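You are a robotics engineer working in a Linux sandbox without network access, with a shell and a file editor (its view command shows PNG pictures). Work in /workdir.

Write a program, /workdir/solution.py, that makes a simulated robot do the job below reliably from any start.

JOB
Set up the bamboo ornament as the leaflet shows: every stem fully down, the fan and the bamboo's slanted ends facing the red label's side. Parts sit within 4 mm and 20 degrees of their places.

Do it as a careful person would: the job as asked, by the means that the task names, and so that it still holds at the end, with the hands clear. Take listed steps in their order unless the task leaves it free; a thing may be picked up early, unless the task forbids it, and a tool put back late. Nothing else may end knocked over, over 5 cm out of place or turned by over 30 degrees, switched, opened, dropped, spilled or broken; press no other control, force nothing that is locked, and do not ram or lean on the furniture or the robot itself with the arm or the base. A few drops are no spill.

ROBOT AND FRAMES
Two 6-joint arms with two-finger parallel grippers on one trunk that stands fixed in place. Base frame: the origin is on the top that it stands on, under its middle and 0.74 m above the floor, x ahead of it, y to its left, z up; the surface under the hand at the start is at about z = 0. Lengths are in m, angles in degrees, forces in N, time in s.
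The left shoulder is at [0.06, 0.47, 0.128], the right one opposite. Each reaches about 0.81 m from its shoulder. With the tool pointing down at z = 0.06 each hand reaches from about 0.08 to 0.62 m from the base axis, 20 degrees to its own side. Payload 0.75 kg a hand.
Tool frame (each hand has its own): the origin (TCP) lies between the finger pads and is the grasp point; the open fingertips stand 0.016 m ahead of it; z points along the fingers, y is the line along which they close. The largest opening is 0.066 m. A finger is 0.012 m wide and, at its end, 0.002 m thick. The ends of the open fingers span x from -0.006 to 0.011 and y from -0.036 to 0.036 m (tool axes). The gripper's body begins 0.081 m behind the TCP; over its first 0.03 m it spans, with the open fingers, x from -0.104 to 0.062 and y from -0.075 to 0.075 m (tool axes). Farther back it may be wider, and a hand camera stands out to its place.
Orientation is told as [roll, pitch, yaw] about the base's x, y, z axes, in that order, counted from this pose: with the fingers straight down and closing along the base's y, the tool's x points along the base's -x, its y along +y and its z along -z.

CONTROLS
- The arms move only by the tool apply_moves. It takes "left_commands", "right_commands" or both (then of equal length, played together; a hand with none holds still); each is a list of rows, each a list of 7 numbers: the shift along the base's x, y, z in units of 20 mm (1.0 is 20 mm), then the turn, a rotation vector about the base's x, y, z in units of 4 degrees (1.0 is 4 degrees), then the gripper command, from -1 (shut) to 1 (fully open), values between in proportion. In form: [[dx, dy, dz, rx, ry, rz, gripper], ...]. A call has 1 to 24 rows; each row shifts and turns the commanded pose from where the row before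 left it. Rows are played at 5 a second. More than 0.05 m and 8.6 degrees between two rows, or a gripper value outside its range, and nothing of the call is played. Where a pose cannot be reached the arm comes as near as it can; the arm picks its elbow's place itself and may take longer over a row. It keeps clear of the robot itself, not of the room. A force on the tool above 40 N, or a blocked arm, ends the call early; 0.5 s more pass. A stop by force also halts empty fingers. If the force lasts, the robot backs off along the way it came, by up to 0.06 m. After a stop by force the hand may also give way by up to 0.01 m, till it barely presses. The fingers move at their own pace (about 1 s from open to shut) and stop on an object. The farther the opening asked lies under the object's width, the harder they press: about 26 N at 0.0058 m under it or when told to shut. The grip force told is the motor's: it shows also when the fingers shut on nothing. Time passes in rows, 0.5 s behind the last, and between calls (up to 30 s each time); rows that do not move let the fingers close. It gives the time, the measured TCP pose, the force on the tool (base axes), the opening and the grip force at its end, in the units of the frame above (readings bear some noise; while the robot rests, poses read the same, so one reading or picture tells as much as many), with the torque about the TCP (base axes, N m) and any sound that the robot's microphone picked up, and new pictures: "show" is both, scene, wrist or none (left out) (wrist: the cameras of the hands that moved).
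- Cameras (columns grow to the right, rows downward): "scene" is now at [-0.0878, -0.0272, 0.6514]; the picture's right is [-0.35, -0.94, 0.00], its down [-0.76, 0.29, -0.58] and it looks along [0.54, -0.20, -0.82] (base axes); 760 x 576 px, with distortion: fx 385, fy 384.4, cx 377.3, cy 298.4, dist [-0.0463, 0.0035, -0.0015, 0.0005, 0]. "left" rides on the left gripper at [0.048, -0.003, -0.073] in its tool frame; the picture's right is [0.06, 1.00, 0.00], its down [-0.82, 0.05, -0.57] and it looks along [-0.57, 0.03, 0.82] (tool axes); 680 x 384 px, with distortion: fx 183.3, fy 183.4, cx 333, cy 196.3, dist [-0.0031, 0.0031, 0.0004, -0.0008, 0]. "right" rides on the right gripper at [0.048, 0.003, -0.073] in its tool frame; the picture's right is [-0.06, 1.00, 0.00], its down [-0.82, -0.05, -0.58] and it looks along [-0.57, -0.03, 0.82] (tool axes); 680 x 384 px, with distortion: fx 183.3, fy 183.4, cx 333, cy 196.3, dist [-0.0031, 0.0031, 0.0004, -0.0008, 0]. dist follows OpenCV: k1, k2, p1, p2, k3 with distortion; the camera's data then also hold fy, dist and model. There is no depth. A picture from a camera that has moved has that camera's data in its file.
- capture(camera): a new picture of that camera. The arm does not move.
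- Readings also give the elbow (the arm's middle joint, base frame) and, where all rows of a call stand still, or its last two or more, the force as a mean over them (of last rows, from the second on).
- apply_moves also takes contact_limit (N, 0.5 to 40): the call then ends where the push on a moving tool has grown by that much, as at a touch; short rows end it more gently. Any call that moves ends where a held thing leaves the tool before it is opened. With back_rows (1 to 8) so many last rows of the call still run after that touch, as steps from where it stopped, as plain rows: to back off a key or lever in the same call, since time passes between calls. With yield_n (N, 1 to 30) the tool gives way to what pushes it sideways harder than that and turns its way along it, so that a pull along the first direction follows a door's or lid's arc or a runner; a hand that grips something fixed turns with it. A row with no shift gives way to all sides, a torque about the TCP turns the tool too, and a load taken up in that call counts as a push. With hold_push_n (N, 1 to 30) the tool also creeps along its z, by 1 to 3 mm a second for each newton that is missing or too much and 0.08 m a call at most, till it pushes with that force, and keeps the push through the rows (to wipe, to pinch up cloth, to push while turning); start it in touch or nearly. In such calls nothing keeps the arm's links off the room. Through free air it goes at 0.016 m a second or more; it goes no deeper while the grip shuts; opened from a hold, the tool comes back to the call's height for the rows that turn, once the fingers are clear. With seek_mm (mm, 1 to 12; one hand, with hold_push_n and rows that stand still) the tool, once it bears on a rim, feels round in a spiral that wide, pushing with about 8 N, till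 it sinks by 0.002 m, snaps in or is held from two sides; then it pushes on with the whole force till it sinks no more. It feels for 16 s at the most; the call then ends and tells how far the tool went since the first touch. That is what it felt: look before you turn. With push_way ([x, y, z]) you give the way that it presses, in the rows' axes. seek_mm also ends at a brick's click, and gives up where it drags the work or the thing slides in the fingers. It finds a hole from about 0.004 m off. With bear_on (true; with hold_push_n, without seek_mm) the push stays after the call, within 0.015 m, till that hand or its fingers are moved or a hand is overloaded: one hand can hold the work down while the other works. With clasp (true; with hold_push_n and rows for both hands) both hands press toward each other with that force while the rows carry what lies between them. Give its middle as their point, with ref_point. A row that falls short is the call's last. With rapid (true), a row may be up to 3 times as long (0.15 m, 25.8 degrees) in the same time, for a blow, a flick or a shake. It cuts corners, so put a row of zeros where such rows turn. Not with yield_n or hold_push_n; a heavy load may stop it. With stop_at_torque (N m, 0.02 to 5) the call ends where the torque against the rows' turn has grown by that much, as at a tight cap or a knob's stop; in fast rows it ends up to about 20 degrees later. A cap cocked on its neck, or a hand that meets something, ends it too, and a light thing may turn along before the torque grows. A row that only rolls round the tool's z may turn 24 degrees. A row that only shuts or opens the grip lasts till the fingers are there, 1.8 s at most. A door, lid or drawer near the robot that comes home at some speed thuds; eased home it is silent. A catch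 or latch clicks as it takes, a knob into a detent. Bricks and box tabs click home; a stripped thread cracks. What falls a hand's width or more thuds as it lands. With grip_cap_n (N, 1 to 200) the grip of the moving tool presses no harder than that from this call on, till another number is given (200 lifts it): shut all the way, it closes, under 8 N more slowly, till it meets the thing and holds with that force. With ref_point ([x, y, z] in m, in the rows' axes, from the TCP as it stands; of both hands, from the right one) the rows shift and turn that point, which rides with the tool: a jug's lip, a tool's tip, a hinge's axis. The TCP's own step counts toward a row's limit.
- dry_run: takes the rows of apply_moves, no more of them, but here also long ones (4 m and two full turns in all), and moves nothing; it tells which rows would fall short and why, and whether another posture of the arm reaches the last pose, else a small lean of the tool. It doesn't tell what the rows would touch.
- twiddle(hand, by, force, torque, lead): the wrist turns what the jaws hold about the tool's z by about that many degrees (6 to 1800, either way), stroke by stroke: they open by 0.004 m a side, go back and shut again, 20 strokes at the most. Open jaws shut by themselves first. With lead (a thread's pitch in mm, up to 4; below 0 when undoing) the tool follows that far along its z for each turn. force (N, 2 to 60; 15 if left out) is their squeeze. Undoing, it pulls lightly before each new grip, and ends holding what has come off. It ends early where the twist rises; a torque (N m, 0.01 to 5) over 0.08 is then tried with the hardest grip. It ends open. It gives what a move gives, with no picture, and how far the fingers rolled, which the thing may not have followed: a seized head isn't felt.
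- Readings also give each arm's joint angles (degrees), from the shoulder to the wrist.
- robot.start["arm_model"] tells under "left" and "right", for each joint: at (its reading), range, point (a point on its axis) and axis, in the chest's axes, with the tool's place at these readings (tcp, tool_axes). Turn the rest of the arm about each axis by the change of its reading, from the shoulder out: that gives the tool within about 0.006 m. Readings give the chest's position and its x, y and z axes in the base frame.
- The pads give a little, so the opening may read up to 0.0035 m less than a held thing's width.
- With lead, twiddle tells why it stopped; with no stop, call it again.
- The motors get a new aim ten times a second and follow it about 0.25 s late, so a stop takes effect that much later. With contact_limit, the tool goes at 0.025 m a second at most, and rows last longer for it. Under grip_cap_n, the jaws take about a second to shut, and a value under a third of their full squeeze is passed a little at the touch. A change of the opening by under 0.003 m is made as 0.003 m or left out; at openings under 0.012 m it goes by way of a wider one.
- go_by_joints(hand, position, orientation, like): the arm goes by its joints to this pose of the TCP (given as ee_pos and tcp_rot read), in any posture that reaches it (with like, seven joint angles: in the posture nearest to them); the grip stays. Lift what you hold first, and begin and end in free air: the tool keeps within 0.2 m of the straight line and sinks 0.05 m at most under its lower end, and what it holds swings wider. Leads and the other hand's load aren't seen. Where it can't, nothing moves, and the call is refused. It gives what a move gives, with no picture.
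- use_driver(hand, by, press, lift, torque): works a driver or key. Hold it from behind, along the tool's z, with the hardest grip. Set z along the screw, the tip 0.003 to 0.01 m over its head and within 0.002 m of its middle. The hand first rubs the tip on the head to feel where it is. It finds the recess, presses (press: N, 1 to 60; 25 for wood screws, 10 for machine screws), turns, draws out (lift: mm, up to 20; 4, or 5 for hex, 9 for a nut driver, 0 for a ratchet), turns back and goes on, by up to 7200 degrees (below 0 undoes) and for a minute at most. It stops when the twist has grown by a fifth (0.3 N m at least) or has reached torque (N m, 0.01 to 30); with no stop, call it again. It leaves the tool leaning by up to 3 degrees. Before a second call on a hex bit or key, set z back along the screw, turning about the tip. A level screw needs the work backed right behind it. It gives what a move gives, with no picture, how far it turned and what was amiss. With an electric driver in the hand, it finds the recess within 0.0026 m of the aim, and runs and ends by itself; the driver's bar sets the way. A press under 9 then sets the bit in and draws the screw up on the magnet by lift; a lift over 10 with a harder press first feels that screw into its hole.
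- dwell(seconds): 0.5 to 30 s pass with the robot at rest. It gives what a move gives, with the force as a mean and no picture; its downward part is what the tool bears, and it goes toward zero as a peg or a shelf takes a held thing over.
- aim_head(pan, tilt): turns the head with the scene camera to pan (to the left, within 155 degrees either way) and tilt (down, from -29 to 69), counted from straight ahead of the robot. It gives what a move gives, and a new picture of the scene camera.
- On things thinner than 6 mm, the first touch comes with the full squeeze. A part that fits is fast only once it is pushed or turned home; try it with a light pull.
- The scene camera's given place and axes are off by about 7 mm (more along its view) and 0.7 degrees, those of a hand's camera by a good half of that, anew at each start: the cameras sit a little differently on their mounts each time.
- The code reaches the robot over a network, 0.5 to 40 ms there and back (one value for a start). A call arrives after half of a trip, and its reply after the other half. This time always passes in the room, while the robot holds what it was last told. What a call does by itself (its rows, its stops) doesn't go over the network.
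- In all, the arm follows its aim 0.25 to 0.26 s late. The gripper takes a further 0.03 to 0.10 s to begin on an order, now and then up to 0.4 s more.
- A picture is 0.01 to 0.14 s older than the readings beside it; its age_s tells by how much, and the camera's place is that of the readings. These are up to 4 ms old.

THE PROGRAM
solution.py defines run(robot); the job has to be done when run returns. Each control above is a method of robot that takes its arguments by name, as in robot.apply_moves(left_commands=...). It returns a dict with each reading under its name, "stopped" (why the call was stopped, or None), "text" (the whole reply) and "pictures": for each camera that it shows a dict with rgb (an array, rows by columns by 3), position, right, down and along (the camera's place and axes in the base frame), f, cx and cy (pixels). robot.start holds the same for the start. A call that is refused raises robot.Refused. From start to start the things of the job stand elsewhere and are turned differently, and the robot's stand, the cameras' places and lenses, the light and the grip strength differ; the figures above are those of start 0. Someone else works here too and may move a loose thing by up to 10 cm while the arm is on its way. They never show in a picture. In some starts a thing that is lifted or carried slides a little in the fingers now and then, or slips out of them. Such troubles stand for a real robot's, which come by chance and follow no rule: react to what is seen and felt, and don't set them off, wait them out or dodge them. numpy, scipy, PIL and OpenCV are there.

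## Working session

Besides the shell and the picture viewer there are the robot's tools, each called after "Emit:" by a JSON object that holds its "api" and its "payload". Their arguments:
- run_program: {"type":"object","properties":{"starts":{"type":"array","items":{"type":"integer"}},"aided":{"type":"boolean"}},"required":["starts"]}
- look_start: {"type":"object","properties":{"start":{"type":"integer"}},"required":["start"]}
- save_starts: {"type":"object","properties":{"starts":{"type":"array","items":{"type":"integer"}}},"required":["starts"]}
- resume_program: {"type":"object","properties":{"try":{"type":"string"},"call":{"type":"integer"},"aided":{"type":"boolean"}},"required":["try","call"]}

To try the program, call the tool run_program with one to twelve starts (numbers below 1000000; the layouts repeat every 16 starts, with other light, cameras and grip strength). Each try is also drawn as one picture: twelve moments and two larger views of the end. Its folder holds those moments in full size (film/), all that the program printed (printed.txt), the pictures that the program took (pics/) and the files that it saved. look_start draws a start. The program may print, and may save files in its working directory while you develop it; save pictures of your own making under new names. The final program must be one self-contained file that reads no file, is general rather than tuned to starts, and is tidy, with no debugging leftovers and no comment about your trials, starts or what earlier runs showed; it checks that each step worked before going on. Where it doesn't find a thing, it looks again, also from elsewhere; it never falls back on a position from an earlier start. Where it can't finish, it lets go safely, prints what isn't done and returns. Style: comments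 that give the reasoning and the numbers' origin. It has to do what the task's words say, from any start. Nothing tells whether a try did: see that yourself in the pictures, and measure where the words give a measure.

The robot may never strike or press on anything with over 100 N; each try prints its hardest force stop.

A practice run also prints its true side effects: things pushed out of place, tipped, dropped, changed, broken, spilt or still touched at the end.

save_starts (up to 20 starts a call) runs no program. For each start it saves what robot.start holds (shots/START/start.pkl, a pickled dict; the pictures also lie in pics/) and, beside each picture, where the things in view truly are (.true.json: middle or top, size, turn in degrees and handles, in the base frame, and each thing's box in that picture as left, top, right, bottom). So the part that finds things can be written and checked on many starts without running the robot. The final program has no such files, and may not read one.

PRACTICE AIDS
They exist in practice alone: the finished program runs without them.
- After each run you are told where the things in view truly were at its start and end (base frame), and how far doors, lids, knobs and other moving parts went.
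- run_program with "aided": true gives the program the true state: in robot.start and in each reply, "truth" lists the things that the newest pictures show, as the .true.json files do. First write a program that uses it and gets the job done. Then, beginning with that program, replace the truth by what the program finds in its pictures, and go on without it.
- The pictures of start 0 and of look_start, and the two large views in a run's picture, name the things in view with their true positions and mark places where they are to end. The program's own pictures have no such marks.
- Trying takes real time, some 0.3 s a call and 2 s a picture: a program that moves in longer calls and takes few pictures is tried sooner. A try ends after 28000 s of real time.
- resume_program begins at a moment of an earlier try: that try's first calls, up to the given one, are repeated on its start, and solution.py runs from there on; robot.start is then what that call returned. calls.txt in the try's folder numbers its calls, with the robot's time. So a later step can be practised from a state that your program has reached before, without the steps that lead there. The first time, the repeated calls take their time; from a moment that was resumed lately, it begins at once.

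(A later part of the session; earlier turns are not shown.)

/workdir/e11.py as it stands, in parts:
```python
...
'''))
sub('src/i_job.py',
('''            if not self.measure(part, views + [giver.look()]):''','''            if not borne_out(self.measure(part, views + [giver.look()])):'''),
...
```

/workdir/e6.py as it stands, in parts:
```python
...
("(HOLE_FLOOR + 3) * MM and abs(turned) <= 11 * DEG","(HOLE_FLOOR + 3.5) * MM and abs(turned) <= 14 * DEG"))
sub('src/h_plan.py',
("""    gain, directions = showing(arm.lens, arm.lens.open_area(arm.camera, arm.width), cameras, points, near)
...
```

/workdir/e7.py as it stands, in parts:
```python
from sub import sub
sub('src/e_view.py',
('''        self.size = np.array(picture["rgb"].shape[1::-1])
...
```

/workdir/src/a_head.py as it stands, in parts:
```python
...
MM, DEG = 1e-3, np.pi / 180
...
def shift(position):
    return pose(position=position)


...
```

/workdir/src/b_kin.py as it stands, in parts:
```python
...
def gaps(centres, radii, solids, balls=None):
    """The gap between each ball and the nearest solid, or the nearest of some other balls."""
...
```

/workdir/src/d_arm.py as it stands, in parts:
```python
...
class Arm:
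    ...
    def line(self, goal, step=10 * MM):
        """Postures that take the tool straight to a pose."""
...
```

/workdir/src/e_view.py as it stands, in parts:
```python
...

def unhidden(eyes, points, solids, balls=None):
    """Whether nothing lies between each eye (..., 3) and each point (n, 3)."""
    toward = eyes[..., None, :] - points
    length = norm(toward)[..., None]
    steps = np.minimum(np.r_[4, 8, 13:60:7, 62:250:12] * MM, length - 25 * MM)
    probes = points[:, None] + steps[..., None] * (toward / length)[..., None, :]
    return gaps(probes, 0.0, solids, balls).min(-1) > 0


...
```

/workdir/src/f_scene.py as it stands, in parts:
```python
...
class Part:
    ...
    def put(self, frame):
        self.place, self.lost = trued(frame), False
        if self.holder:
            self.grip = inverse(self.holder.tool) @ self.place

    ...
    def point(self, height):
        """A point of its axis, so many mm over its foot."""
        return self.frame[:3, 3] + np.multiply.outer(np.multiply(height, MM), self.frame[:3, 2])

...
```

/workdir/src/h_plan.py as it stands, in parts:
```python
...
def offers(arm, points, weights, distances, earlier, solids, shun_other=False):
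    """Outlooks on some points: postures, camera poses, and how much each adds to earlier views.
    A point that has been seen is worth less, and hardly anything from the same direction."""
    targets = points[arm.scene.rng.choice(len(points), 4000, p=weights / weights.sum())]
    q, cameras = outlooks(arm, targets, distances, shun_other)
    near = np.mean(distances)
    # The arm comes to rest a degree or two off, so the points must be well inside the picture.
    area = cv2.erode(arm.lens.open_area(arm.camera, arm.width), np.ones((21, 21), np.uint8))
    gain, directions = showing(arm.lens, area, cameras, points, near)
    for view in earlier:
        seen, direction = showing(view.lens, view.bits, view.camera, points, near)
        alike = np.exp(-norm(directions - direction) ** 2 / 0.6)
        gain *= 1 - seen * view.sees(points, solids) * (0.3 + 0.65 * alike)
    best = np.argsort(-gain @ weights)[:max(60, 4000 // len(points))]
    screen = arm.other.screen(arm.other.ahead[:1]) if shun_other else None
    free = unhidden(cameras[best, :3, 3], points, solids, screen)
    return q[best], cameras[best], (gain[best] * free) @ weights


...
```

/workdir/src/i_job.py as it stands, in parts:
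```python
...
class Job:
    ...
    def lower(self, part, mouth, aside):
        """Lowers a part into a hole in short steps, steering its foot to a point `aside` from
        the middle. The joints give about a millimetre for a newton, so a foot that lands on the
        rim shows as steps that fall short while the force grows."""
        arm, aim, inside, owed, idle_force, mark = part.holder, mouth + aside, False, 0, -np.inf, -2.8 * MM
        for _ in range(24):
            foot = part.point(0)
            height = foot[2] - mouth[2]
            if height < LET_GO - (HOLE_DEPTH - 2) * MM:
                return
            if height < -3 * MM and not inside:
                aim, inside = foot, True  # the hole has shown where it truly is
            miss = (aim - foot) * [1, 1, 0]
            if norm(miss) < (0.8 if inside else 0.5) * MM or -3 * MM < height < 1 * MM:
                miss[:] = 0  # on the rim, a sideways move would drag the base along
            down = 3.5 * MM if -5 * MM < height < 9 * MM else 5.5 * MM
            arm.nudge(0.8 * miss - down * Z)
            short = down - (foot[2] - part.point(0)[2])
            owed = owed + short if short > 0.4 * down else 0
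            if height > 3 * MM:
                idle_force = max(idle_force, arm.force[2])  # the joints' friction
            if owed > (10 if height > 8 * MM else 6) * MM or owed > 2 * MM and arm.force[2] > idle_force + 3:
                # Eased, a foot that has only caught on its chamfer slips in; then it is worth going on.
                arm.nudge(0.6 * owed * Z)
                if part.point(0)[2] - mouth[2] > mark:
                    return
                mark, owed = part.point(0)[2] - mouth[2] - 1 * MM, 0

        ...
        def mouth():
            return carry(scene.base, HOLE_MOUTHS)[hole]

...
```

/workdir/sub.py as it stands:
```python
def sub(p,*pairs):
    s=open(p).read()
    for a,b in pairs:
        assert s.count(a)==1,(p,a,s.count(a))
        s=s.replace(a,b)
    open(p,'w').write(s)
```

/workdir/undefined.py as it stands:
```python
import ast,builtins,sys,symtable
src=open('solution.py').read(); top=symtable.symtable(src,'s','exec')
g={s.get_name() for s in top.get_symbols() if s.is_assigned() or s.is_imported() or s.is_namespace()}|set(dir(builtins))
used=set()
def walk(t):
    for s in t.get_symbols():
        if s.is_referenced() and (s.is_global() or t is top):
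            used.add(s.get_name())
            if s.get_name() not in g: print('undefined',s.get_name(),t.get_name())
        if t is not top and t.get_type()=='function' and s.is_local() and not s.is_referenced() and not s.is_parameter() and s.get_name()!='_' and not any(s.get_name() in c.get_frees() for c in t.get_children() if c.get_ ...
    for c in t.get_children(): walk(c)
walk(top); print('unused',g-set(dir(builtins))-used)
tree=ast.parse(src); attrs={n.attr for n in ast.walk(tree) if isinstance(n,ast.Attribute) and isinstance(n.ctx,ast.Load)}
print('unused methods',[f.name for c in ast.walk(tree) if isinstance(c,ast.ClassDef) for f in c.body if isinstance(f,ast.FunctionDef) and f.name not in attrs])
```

```bash
cd /workdir && cat src/f_scene.py src/c_parts.py
```

```text
# ---------------------------------------------------------------- what stands on the table

class Part:
    def __init__(self, kind, frame=None):
        self.kind = kind
        self.place = frame  # its frame, unless it is held; while it is lost, its last known one
        self.lost = frame is None
        self.holder = None  # the Arm that has it; then `grip` is its frame in the tool's
        self.grip = None

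    @property
    def frame(self):
        return self.holder.tool @ self.grip if self.holder else self.place

    def put(self, frame):
        self.place, self.lost = trued(frame), False
        if self.holder:
            self.grip = inverse(self.holder.tool) @ self.place

    def pass_to(self, arm):
        """Notes that this arm now has it, or none."""
        frame = self.frame
        if self.holder:
            self.holder.load = None
        self.holder = arm
        if arm:
            arm.load, arm.held_width = self, arm.width
        self.put(frame)

    def balls_in(self, frame):
        balls = self.kind.balls()
        return np.c_[carry(frame, balls[:, :3]), balls[:, 3]]

    def point(self, height):
        """A point of its axis, so many mm over its foot."""
        return self.frame[:3, 3] + np.multiply.outer(np.multiply(height, MM), self.frame[:3, 2])

    @property
    def upright(self):
        return self.frame[2, 2] > 0.94


TABLE = Solid(ORIGIN, (-1000, 1500), (-1500, 1500), (-200, 0))
# The robot's own mast and arm bases.
FIXED = [cylinder(ORIGIN, 58, (0, 60)), cylinder(shift([-0.01, 0, 0]), 45, (0, 300)),
         Solid(ORIGIN, (-160, 20), (-70, 70), (300, 750))]
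for _shoulder in SHOULDERS.values():
    FIXED += [cylinder(shift(_shoulder * [1, 1, 0]), 112, (0, 22)),
              cylinder(shift(_shoulder * [1, 1, 0]), 72, (0, 160))]
# The work place to the robot's left is simply kept out of. These are its things at their nearest;
# they may stand up to 50 mm farther off.
LEADS = Solid(ORIGIN, (150, 410), (185, 900), (0, 16))
BOXES = Solid(ORIGIN, (390, 525), (150, 900), (0, 105))
CHART = Solid(ORIGIN, (500, 800), (270, 900), (0, 330))
# Till the table has been looked over, all of it counts as covered with things as high as a
# sprig in its stand, its middle as high as the tall bamboo, and its far side as the leaflet.
UNSEEN = [Solid(ORIGIN, (-50, 800), (-750, 200), (0, 135)),
          Solid(ORIGIN, (120, 800), (-300, 200), (0, 195)),
          Solid(ORIGIN, (470, 800), (-550, 150), (0, 270))]


class Scene:
    def __init__(self):
        self.rng = np.random.default_rng(0)
        self.base = None      # its pose
        self.leaflet = None   # its pose
        self.stands = {}      # a solid for each of STANDS
        self.parts = [Part(kind) for kind in ORDER]
        self.boxes = BOXES    # the room kept for the neighbour's boxes
        self.unseen = UNSEEN  # where there may be things not yet found
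        self.sought = []      # the parts that the last search did not find

    @property
    def unsure(self):
        """Whether a part has gone missing and has not been looked for since."""
        return any(part.lost and part not in self.sought for part in self.parts)

    def mind_the_lost(self):
        """Keeps the arms above wherever a lost part may be: within 0.2 m of its last place, since
        things are moved by 0.1 m and may roll on, or anywhere if it was never seen."""
        self.sought = [part for part in self.parts if part.lost]
        self.unseen = UNSEEN[-1:] if self.leaflet is None else []
        for part in self.sought:
            height = (0, part.kind.length + STAND_FLOOR)
            self.unseen.append(Solid(ORIGIN, (-50, 800), (-750, 200), height) if part.place is None
                               else cylinder(shift(part.place[:3, 3] * [1, 1, 0]), 200, height))

    def standing(self, without=None):
        """The parts whose places are known and that no hand holds."""
        return [part for part in self.parts if not (part is without or part.lost or part.holder)]

    def things(self, without=None, base=True):
        """The solids of all that has been found, which may hide something or be in the way."""
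        found = list(self.stands.values())
        if base and self.base is not None:
            found.append(block(self.base, BASE_HALF, BASE_HALF, RIM_TOP))
        if self.leaflet is not None:
            found += leaflet_solids(self.leaflet)
        return found + [solid for part in self.standing(without) for solid in part.kind.solids(part.frame)]

    def loads(self):
        return [solid for part in self.parts if part.holder for solid in part.kind.solids(part.frame)]

    def looks(self, without=None):
        return [(BASE_LOOK, self.base)] + [(part.kind.look, part.frame) for part in self.standing(without)]

    def obstacles(self, without=None):
        return self.things(without) + FIXED + [LEADS, self.boxes, CHART] + self.unseen + [TABLE]

    def open_up(self, part):
        """Where a part has rolled into the room kept for the boxes, they must stand farther off."""
        if BOXES.distance(part.point([0, part.kind.heart])).min() < 10 * MM:
            self.boxes = BOXES.moved(50 * MM * Y)

    def around(self, part):
        """The obstacles to taking a part up. The fingers must come close to the table and to what
        the part lies on, so these count as 5 mm lower. If it has rolled among the leads, they have
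        to go in there as well."""
        level = max(part.frame[2, 3], 1 * MM)
        astray = LEADS.distance(part.point([part.kind.heart]))[0] < 20 * MM
        return [solid.moved(-5 * MM * Z) if solid.frame[2, 3] + solid.extent[2] < level else solid
                for solid in self.obstacles(part) if not (astray and solid is LEADS)]

    def seat(self, hole):
        """The frame of a part that stands fully down in a hole."""
        return self.base @ shift([*HOLES[hole], HOLE_FLOOR * MM])

    def hole_of(self, part):
        """The number of the base's hole that a part stands in, or None."""
        if part.lost or part.holder or not part.upright:
            return None
        foot = carry(inverse(self.base), part.point([0]))[0]
        apart = norm(HOLES - foot[:2])
        return apart.argmin() if apart.min() < 12 * MM and foot[2] < (BASE_TOP - 5) * MM else None

    def part_in(self, hole):
        return next((part for part in self.parts if self.hole_of(part) == hole), None)

    def move_base(self, frame):
        for part in self.parts:
            if self.hole_of(part) is not None:
                part.put(frame @ inverse(self.base) @ part.frame)
        self.base = frame

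    def done(self, hole):
        """Whether the hole's part is in it, within the job's 4 mm and 20 degrees less a reserve
        for the error in measuring."""
        part = self.part_in(hole)
        if part is None or part.kind is not ORDER[hole]:
            return False
        off = carry(inverse(self.seat(hole)), part.point([part.kind.length / 2]))[0] / MM
        turned = wrapped((heading(part.frame) - heading(self.base)) * part.kind.faces)
        return (norm(off[:2]) < 3.3 and off[2] < part.kind.length / 2 + 3.5
                and abs(turned) <= 14 * DEG * part.kind.faces)


def leaflet_solids(frame):
    return [Solid(frame @ turn(X, -LEAFLET_LEAN), (-LEAFLET_HALF, LEAFLET_HALF), (0, 40),
                  (0, LEAFLET_SLOPE)),
            Solid(frame, (-LEAFLET_HALF, LEAFLET_HALF), (60, 195), (0, 110))]


# ---------------------------------------------------------------- the ornament
# Sizes in mm, measured on the parts. The base's frame lies on the table under its middle with
# the red label toward -y. A part's frame lies in its foot with z along its stem; the fan and the
# bamboos' slanted ends face its -y, so a part in its place is turned just like the base.
BASE_HALF, BASE_TOP, RIM_TOP, HOLE_FLOOR = 75, 65, 68, 35
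HOLE_DEPTH = BASE_TOP - HOLE_FLOOR
STEM, CANE = 5.8, 13.8  # radii of the sprigs' stems and of the bamboos
HOLES = MM * np.array([(17, 5), (-17, 5), (0, 40), (-51, 44), (51, 44),
                       (55, -8), (-55, -8), (28, -46), (-28, -46)])
HOLE_RADII = MM * np.array([14.4] * 3 + [6.4] * 6)
HOLE_MOUTHS = np.c_[HOLES, np.full(len(HOLES), BASE_TOP * MM)]


CUT, BORE = 40, 9.3  # the slanted end's drop from back to front, and the radius of its hollow
STEM_PROFILE = [(0, 4.6), (1.5, STEM), (52, STEM)]


class Kind:
    """A sort of part: a round stem up to the neck, and above it a head of the given radius.
    `faces` is the number of its sides that may face the label; 0 if that does not matter.
    `holds` lists where the fingers may take it: (height, half its thickness there).
    `plain` is the usual merit of its outline's fit where it stands or lies free."""

    faces, depth, plain = 0, None, 0.75

    def __init__(self, name, length, neck, stem, head, colour):
        self.name, self.length, self.neck, self.stem, self.head = name, length, neck, stem, head
        self.colour, self.look = colour, Look(colour)
        self.heart = (neck + length) / 2  # the middle of what has that colour
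        self.holds = [(height, stem) for height in np.r_[neck - 8:14:-13]]

    def add_stem(self, head_colours):
        # Its lowest 30 mm may be in a hole, so wood says nothing there.
        self.look.add_round_patches(0, [(0, STEM), (30, STEM)], 4, BROWN, head_colours | WOOD)
        self.look.add_round_patches(0, [(30, STEM), (52, STEM)], 5, BROWN, head_colours)
        self.look.add_piece(np.vstack([ring(r, z) for z, r in STEM_PROFILE]), 0.15, BROWN | DARK)

    def stem_balls(self):
        return [(0, 0, z, self.stem) for z in np.arange(self.stem, self.neck, self.stem + 3)]


class Bamboo(Kind):
    faces = 1

    def __init__(self, name, length):
        super().__init__(name, length, length - CUT, CANE, CANE, GREEN)
        self.heart = length / 2 - 5
        self.holds = [(height, CANE) for height in np.r_[self.neck + 1:14:-14]]
        slope, middle = 1.48, length - CUT / 2
        normal = unit(np.array([0, -slope, 1]))
        waist = (self.neck + 15) / 2
        self.look.add_round_patches(0, [(0, CANE), (30, CANE)], 4, GREEN, WOOD | PALE)
        self.look.add_round_patches(0, [(30, CANE), (waist, CANE)], 5, GREEN)
        self.look.add_round_patches(1, [(waist, CANE), (self.neck - 10, CANE)], 5, GREEN)
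        self.look.add_round_patches(2, [(self.neck - 10, CANE), (length, CANE)], 10, GREEN,
                                    keep=lambda p: p[:, 2] < middle + slope * p[:, 1] - 2)
        self.look.add_patches(2, ring(11.6, middle, 14, slope), 60 * normal, WOOD | PALE)
        self.look.add_patches(2, ring(5.5, middle, 6, slope), 60 * normal, WOOD | BROWN | PRINT, DARK)
        self.look.add_around(ring(CANE + 8, 45, 5), ring(8, length + 2, 6, slope), ring(8, length + 15, 6))
        rim = ring(CANE, middle, 24, slope)
        # Rings along its length keep its sides in the outline where one end is behind the camera.
        tube = np.vstack([ring(CANE - 1.4, 0)] + [ring(CANE - 0.2, z) for z in np.r_[1.5:self.neck:35]])
        self.look.add_piece(np.vstack([tube, rim]), 0.3,
                            np.repeat([GREEN, GREEN | WOOD | PALE], [len(tube), len(rim)]))
        self.look.add_piece(rim, 0.3, WOOD | PALE, normals=normal)
        self.look.add_piece(ring(CANE - 1.4, 0)[::-1], 0.3, WOOD | PALE, normals=-Z)  # the foot is closed and pale
        self.look.add_piece(ring(BORE, middle, 24, slope), 0.2, tint=DARKER, normals=normal)
        for node in np.r_[length - 54:HOLE_DEPTH:-55]:  # light bands, 4 mm wide
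            for z, sense in (node - 2, 1), (node + 2, -1):
                self.look.add_piece(ring(CANE, z)[::sense], 0.3, tint=YELLOWER, normals=ring(1, 0)[::sense])

    def solids(self, frame):
        return [cylinder(frame, CANE, (0, self.length), slant=CUT)]

    def balls(self):
        """(n, 4) in the part's frame, the foot first."""
        return MM * np.array(self.stem_balls() + [(0, 0, self.neck + 2, CANE),
                                                  (0, 4, self.length - 22, 11), (0, 8, self.length - 8, 7)])


class Sprig(Kind):
    """Its head is given as a profile [(z, radius)]."""

    def __init__(self, name, profile, colour, plain, other_colours=0, rough=1.8):
        super().__init__(name, profile[-1][0], profile[0][0], STEM, max(r for _, r in profile), colour)
        self.plain = plain
        self.add_stem(colour | other_colours)
        low, high = profile[1][0] + 4, profile[-2][0] - 5  # where its sides run about parallel
        self.holds += [(height, self.head) for height in np.linspace(low, high, 1 + (high - low) // 10)]
        profile = [(self.neck, 0)] + profile + [(self.length, 0)]
        shade = DARK * (colour == NEEDLES)  # dark needles lose their hue
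        self.look.add_round_patches(1, profile[:4], 7, colour | other_colours, shade)
        self.look.add_round_patches(2, profile[3:], 7, colour, other_colours | shade)
        self.look.add_around(ring(self.head + 7, self.heart, 8), ring(6, self.length + 8, 3),
                             ring(12, self.neck - 10, 3))
        self.look.add_piece(np.vstack([ring(r, z) for z, r in profile[1:-1]]), rough, colour | other_colours)

    def solids(self, frame):
        return [cylinder(frame, STEM, (0, self.neck + 4)),
                cylinder(frame, self.head, (self.neck, self.length), dome=7)]

    def balls(self):
        end = min(self.head, (self.length - self.neck) / 2)
        return MM * np.array(self.stem_balls() + [
            (0, 0, z, self.head) for z in np.linspace(self.neck + end, self.length - end, 4)])


class Fan(Kind):
    """A plate, `depth` thick either way: a sector of 40 mm radius and 86 degrees from the stem's
    top, with a red sun on both faces."""

    faces, depth = 2, 2

    def __init__(self, name):
        super().__init__(name, 90, 56, STEM, 27, GOLD)
        self.add_stem(GOLD | RED)
        self.heart = 76
        self.holds += [(72, self.depth), (80, self.depth)]
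        radius, angle = grid([15, 22, 29, 36], np.linspace(-36, 36, 6) * DEG).T
        arc = np.linspace(-43, 43, 9) * DEG
        rim = np.c_[39 * np.sin(arc), 0 * arc, 50 + 39 * np.cos(arc)]
        for side in (-1, 1):
            points = np.c_[radius * np.sin(angle), 0 * angle + 2 * side, 50 + radius * np.cos(angle)]
            sun = np.hypot(points[:, 0], points[:, 2] - 76) < 7.3
            areas = np.outer(radius * 1.75, side * Y)
            self.look.add_patches(1, points[~sun], areas[~sun], GOLD, RED)
            self.look.add_patches(2, ring(4, 0, 5)[:, [0, 2, 1]] + [0, 2 * side, 76], 30 * side * Y, RED)
        self.look.add_patches(1, rim, 35 * (rim - 50 * Z) / 40, GOLD, WOOD)
        self.look.add_around(rim * 1.2 - 10 * Z, grid([-12, 12], [-12, 12], [76]), ring(18, 52, 4))
        plate = np.vstack([rim, [(-4, 0, 55.5), (4, 0, 55.5)]])
        self.look.add_piece(np.vstack([plate - 1.7 * Y, plate + 1.7 * Y]), 0.5, GOLD)

    def solids(self, frame):
        thick = (-self.depth, self.depth)
        return [cylinder(frame, STEM, (0, self.neck)), Solid(frame, (-16, 16), thick, (self.neck, 90)),
                Solid(frame, (-self.head, self.head), thick, (68, 85))]

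    def balls(self):
        return MM * np.array(self.stem_balls() + [(0, 0, 68, 9)]
                             + [(x, 0, 85 - x * x / 60, 6) for x in range(-22, 23, 11)])


SHORT, MIDDLE, TALL = Bamboo("short bamboo", 125), Bamboo("middle bamboo", 155), Bamboo("tall bamboo", 185)
PINE = Sprig("pine sprig", [(60, 4), (78, 12.5), (95, 14), (114, 13.5), (126, 6)], NEEDLES, 1.05)
BERRY = Sprig("berry sprig", [(61, 6), (68, 12.8), (90, 13), (103, 12.5), (115, 5)], RED, 1.15)
PLUM = Sprig("plum blossom sprig", [(62, 5), (69, 10.5), (95, 11), (116, 10.5), (124, 5)], PINK, 0.82)
KALE = Sprig("kale rosette", [(50, 14.5), (58, 20.7), (66, 21.5), (73, 15.5), (77, 8)], PURPLE, 1.2, NEEDLES, 1.2)
FAN = Fan("gold fan")
ORDER = [SHORT, MIDDLE, TALL, PINE, PINE, BERRY, PLUM, FAN, KALE]  # the leaflet's, and HOLES'


def block_look(half_x, half_y, height):
    """The outline of a wooden block and of its top."""
    look = Look(WOOD)
    look.add_around(grid([-half_x - 8, half_x + 8], np.linspace(-half_y, half_y, 5), [height]),
                    grid(np.linspace(-half_x, half_x, 5), [-half_y - 8, half_y + 8], [height]))
    top = grid([-half_x, half_x], [-half_y, half_y], [height])[[0, 2, 3, 1]]
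    look.add_piece(np.vstack([top, top * [1, 1, 0]]), 0.5, WOOD | PALE | BROWN | GOLD)
    look.add_piece(top, 0.25, WOOD | PALE, normals=Z)
    return look


def base_look():
    look = block_look(BASE_HALF, BASE_HALF, RIM_TOP)
    for quarter in range(4):
        side = turn(Z, quarter * 90 * DEG)
        wall = side @ shift(-BASE_HALF * Y) @ turn(X, 90 * DEG)
        look.add_flat_patches(0, side @ shift(RIM_TOP * Z), (-75, 68), (-74, -68), 14, WOOD, PART_COLOURS)
        look.add_flat_patches(1, side @ shift(BASE_TOP * Z), (-62, 62), (-66, -56), 20, PALE | WOOD, PART_COLOURS)
        look.add_flat_patches(2, wall, (-75, 75), (2, 14), 20, WOOD | GOLD | BROWN)
        look.add_flat_patches(3, wall, (-24, 24), (24, 44), 12, WOOD | GOLD | BROWN if quarter else RED)
    for mouth, radius in zip(HOLE_MOUTHS / MM, HOLE_RADII / MM):
        look.add_patches(4, mouth + ring(0.5 * radius, 0, 3), 50 * Z, DARK | BROWN | PART_COLOURS)
        look.add_piece(mouth + ring(radius, 0), 0.1, tint=DARKER, normals=Z)
    return look


STAND_TOP, STAND_FLOOR = 28, 6


def stand_look(half_x, half_y):
    look = block_look(half_x, half_y, STAND_TOP)
    look.add_flat_patches(0, shift(STAND_TOP * Z), (-half_x, half_x), (-half_y, half_y), 11,
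                          WOOD, PART_COLOURS | BROWN)
    return look


# The leaflet's frame lies in the middle of its lower edge, its face toward -y.
LEAFLET_HALF, LEAFLET_SLOPE, LEAFLET_LEAN = 210, 300, 28 * DEG


def leaflet_look():
    """Its three brown pictures, and the blank paper around them."""
    look, sheet = Look(), shift([-5, 0, 0]) @ turn(X, 90 * DEG - LEAFLET_LEAN)
    for x, y in ((92, 190), (20, 120)), ((-12, 55), (25, 55)), ((-188, -128), (168, 212)):
        look.add_flat_patches(0, sheet, x, y, 14, PRINT, PART_COLOURS)
    for x, y in (((-205, 205), (3, 14)), ((66, 84), (14, 125)), ((196, 208), (14, 280)),
                 ((-40, -22), (14, 135)), ((-208, -198), (14, 240)), ((-205, -120), (226, 238)),
                 ((-205, 205), (140, 148))):
        look.add_flat_patches(1, sheet, x, y, 16, PALE)
    return look


BASE_LOOK, LEAFLET_LOOK = base_look(), leaflet_look()
# By their half sizes, the two stands: the parts that come in them, and the holes for these.
STOCK = {(83, 64): ((SHORT, MIDDLE, TALL), MM * grid([-55, 0, 55], [34.5])),
         (64, 64): ((BERRY, PLUM), MM * grid([-36.5, 36.5], [-36.5]))}
STANDS = {half: stand_look(*half) for half in STOCK}
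```

```bash
cd /workdir && rm -rf src_old11 && cp -r src src_old11 && python - <<'EOF'
from sub import sub
sub('src/e_view.py',
('''def unhidden(eyes, points, solids, balls=None):
    """Whether nothing lies between each eye (..., 3) and each point (n, 3)."""''',
'''def unhidden(eyes, points, solids, balls=None, leeway=0.0):
    """Whether nothing lies between each eye (..., 3) and each point (n, 3), nor within an angle
    of `leeway` from that line."""'''),
('''    return gaps(probes, 0.0, solids, balls).min(-1) > 0''', '''    return gaps(probes, leeway * steps, solids, balls).min(-1) > 0'''))
sub('src/h_plan.py',
('''    free = unhidden(cameras[best, :3, 3], points, solids, screen)''',
'''    free = unhidden(cameras[best, :3, 3], points, solids, screen, 2 * DEG)  # a slit between bamboos is no view'''))
sub('src/i_job.py',
('''            if owed > (10 if height > 8 * MM else 6) * MM or owed > 2 * MM and arm.force[2] > idle_force + 3:
''',
'''            bears = owed > 2 * MM and arm.force[2] > min(idle_force + 3, 11)  # going down, friction shows as 3 to 5 N
            early = part.point(0)[2] - mouth[2]
            if bears and early > 3.5 * MM:  # to meet the rim so soon, it must have slid in the fingers
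                part.put(shift(-early * Z) @ part.frame)
            if bears or owed > (10 if height > 8 * MM else 6) * MM:
'''))
EOF
./build.sh dev/trace.py && python undefined.py | grep -v "unused local"; awk 'length>120' src/*.py
```

```text
unused {'Grasps', 'os', 'stand_look'}
unused methods []
```

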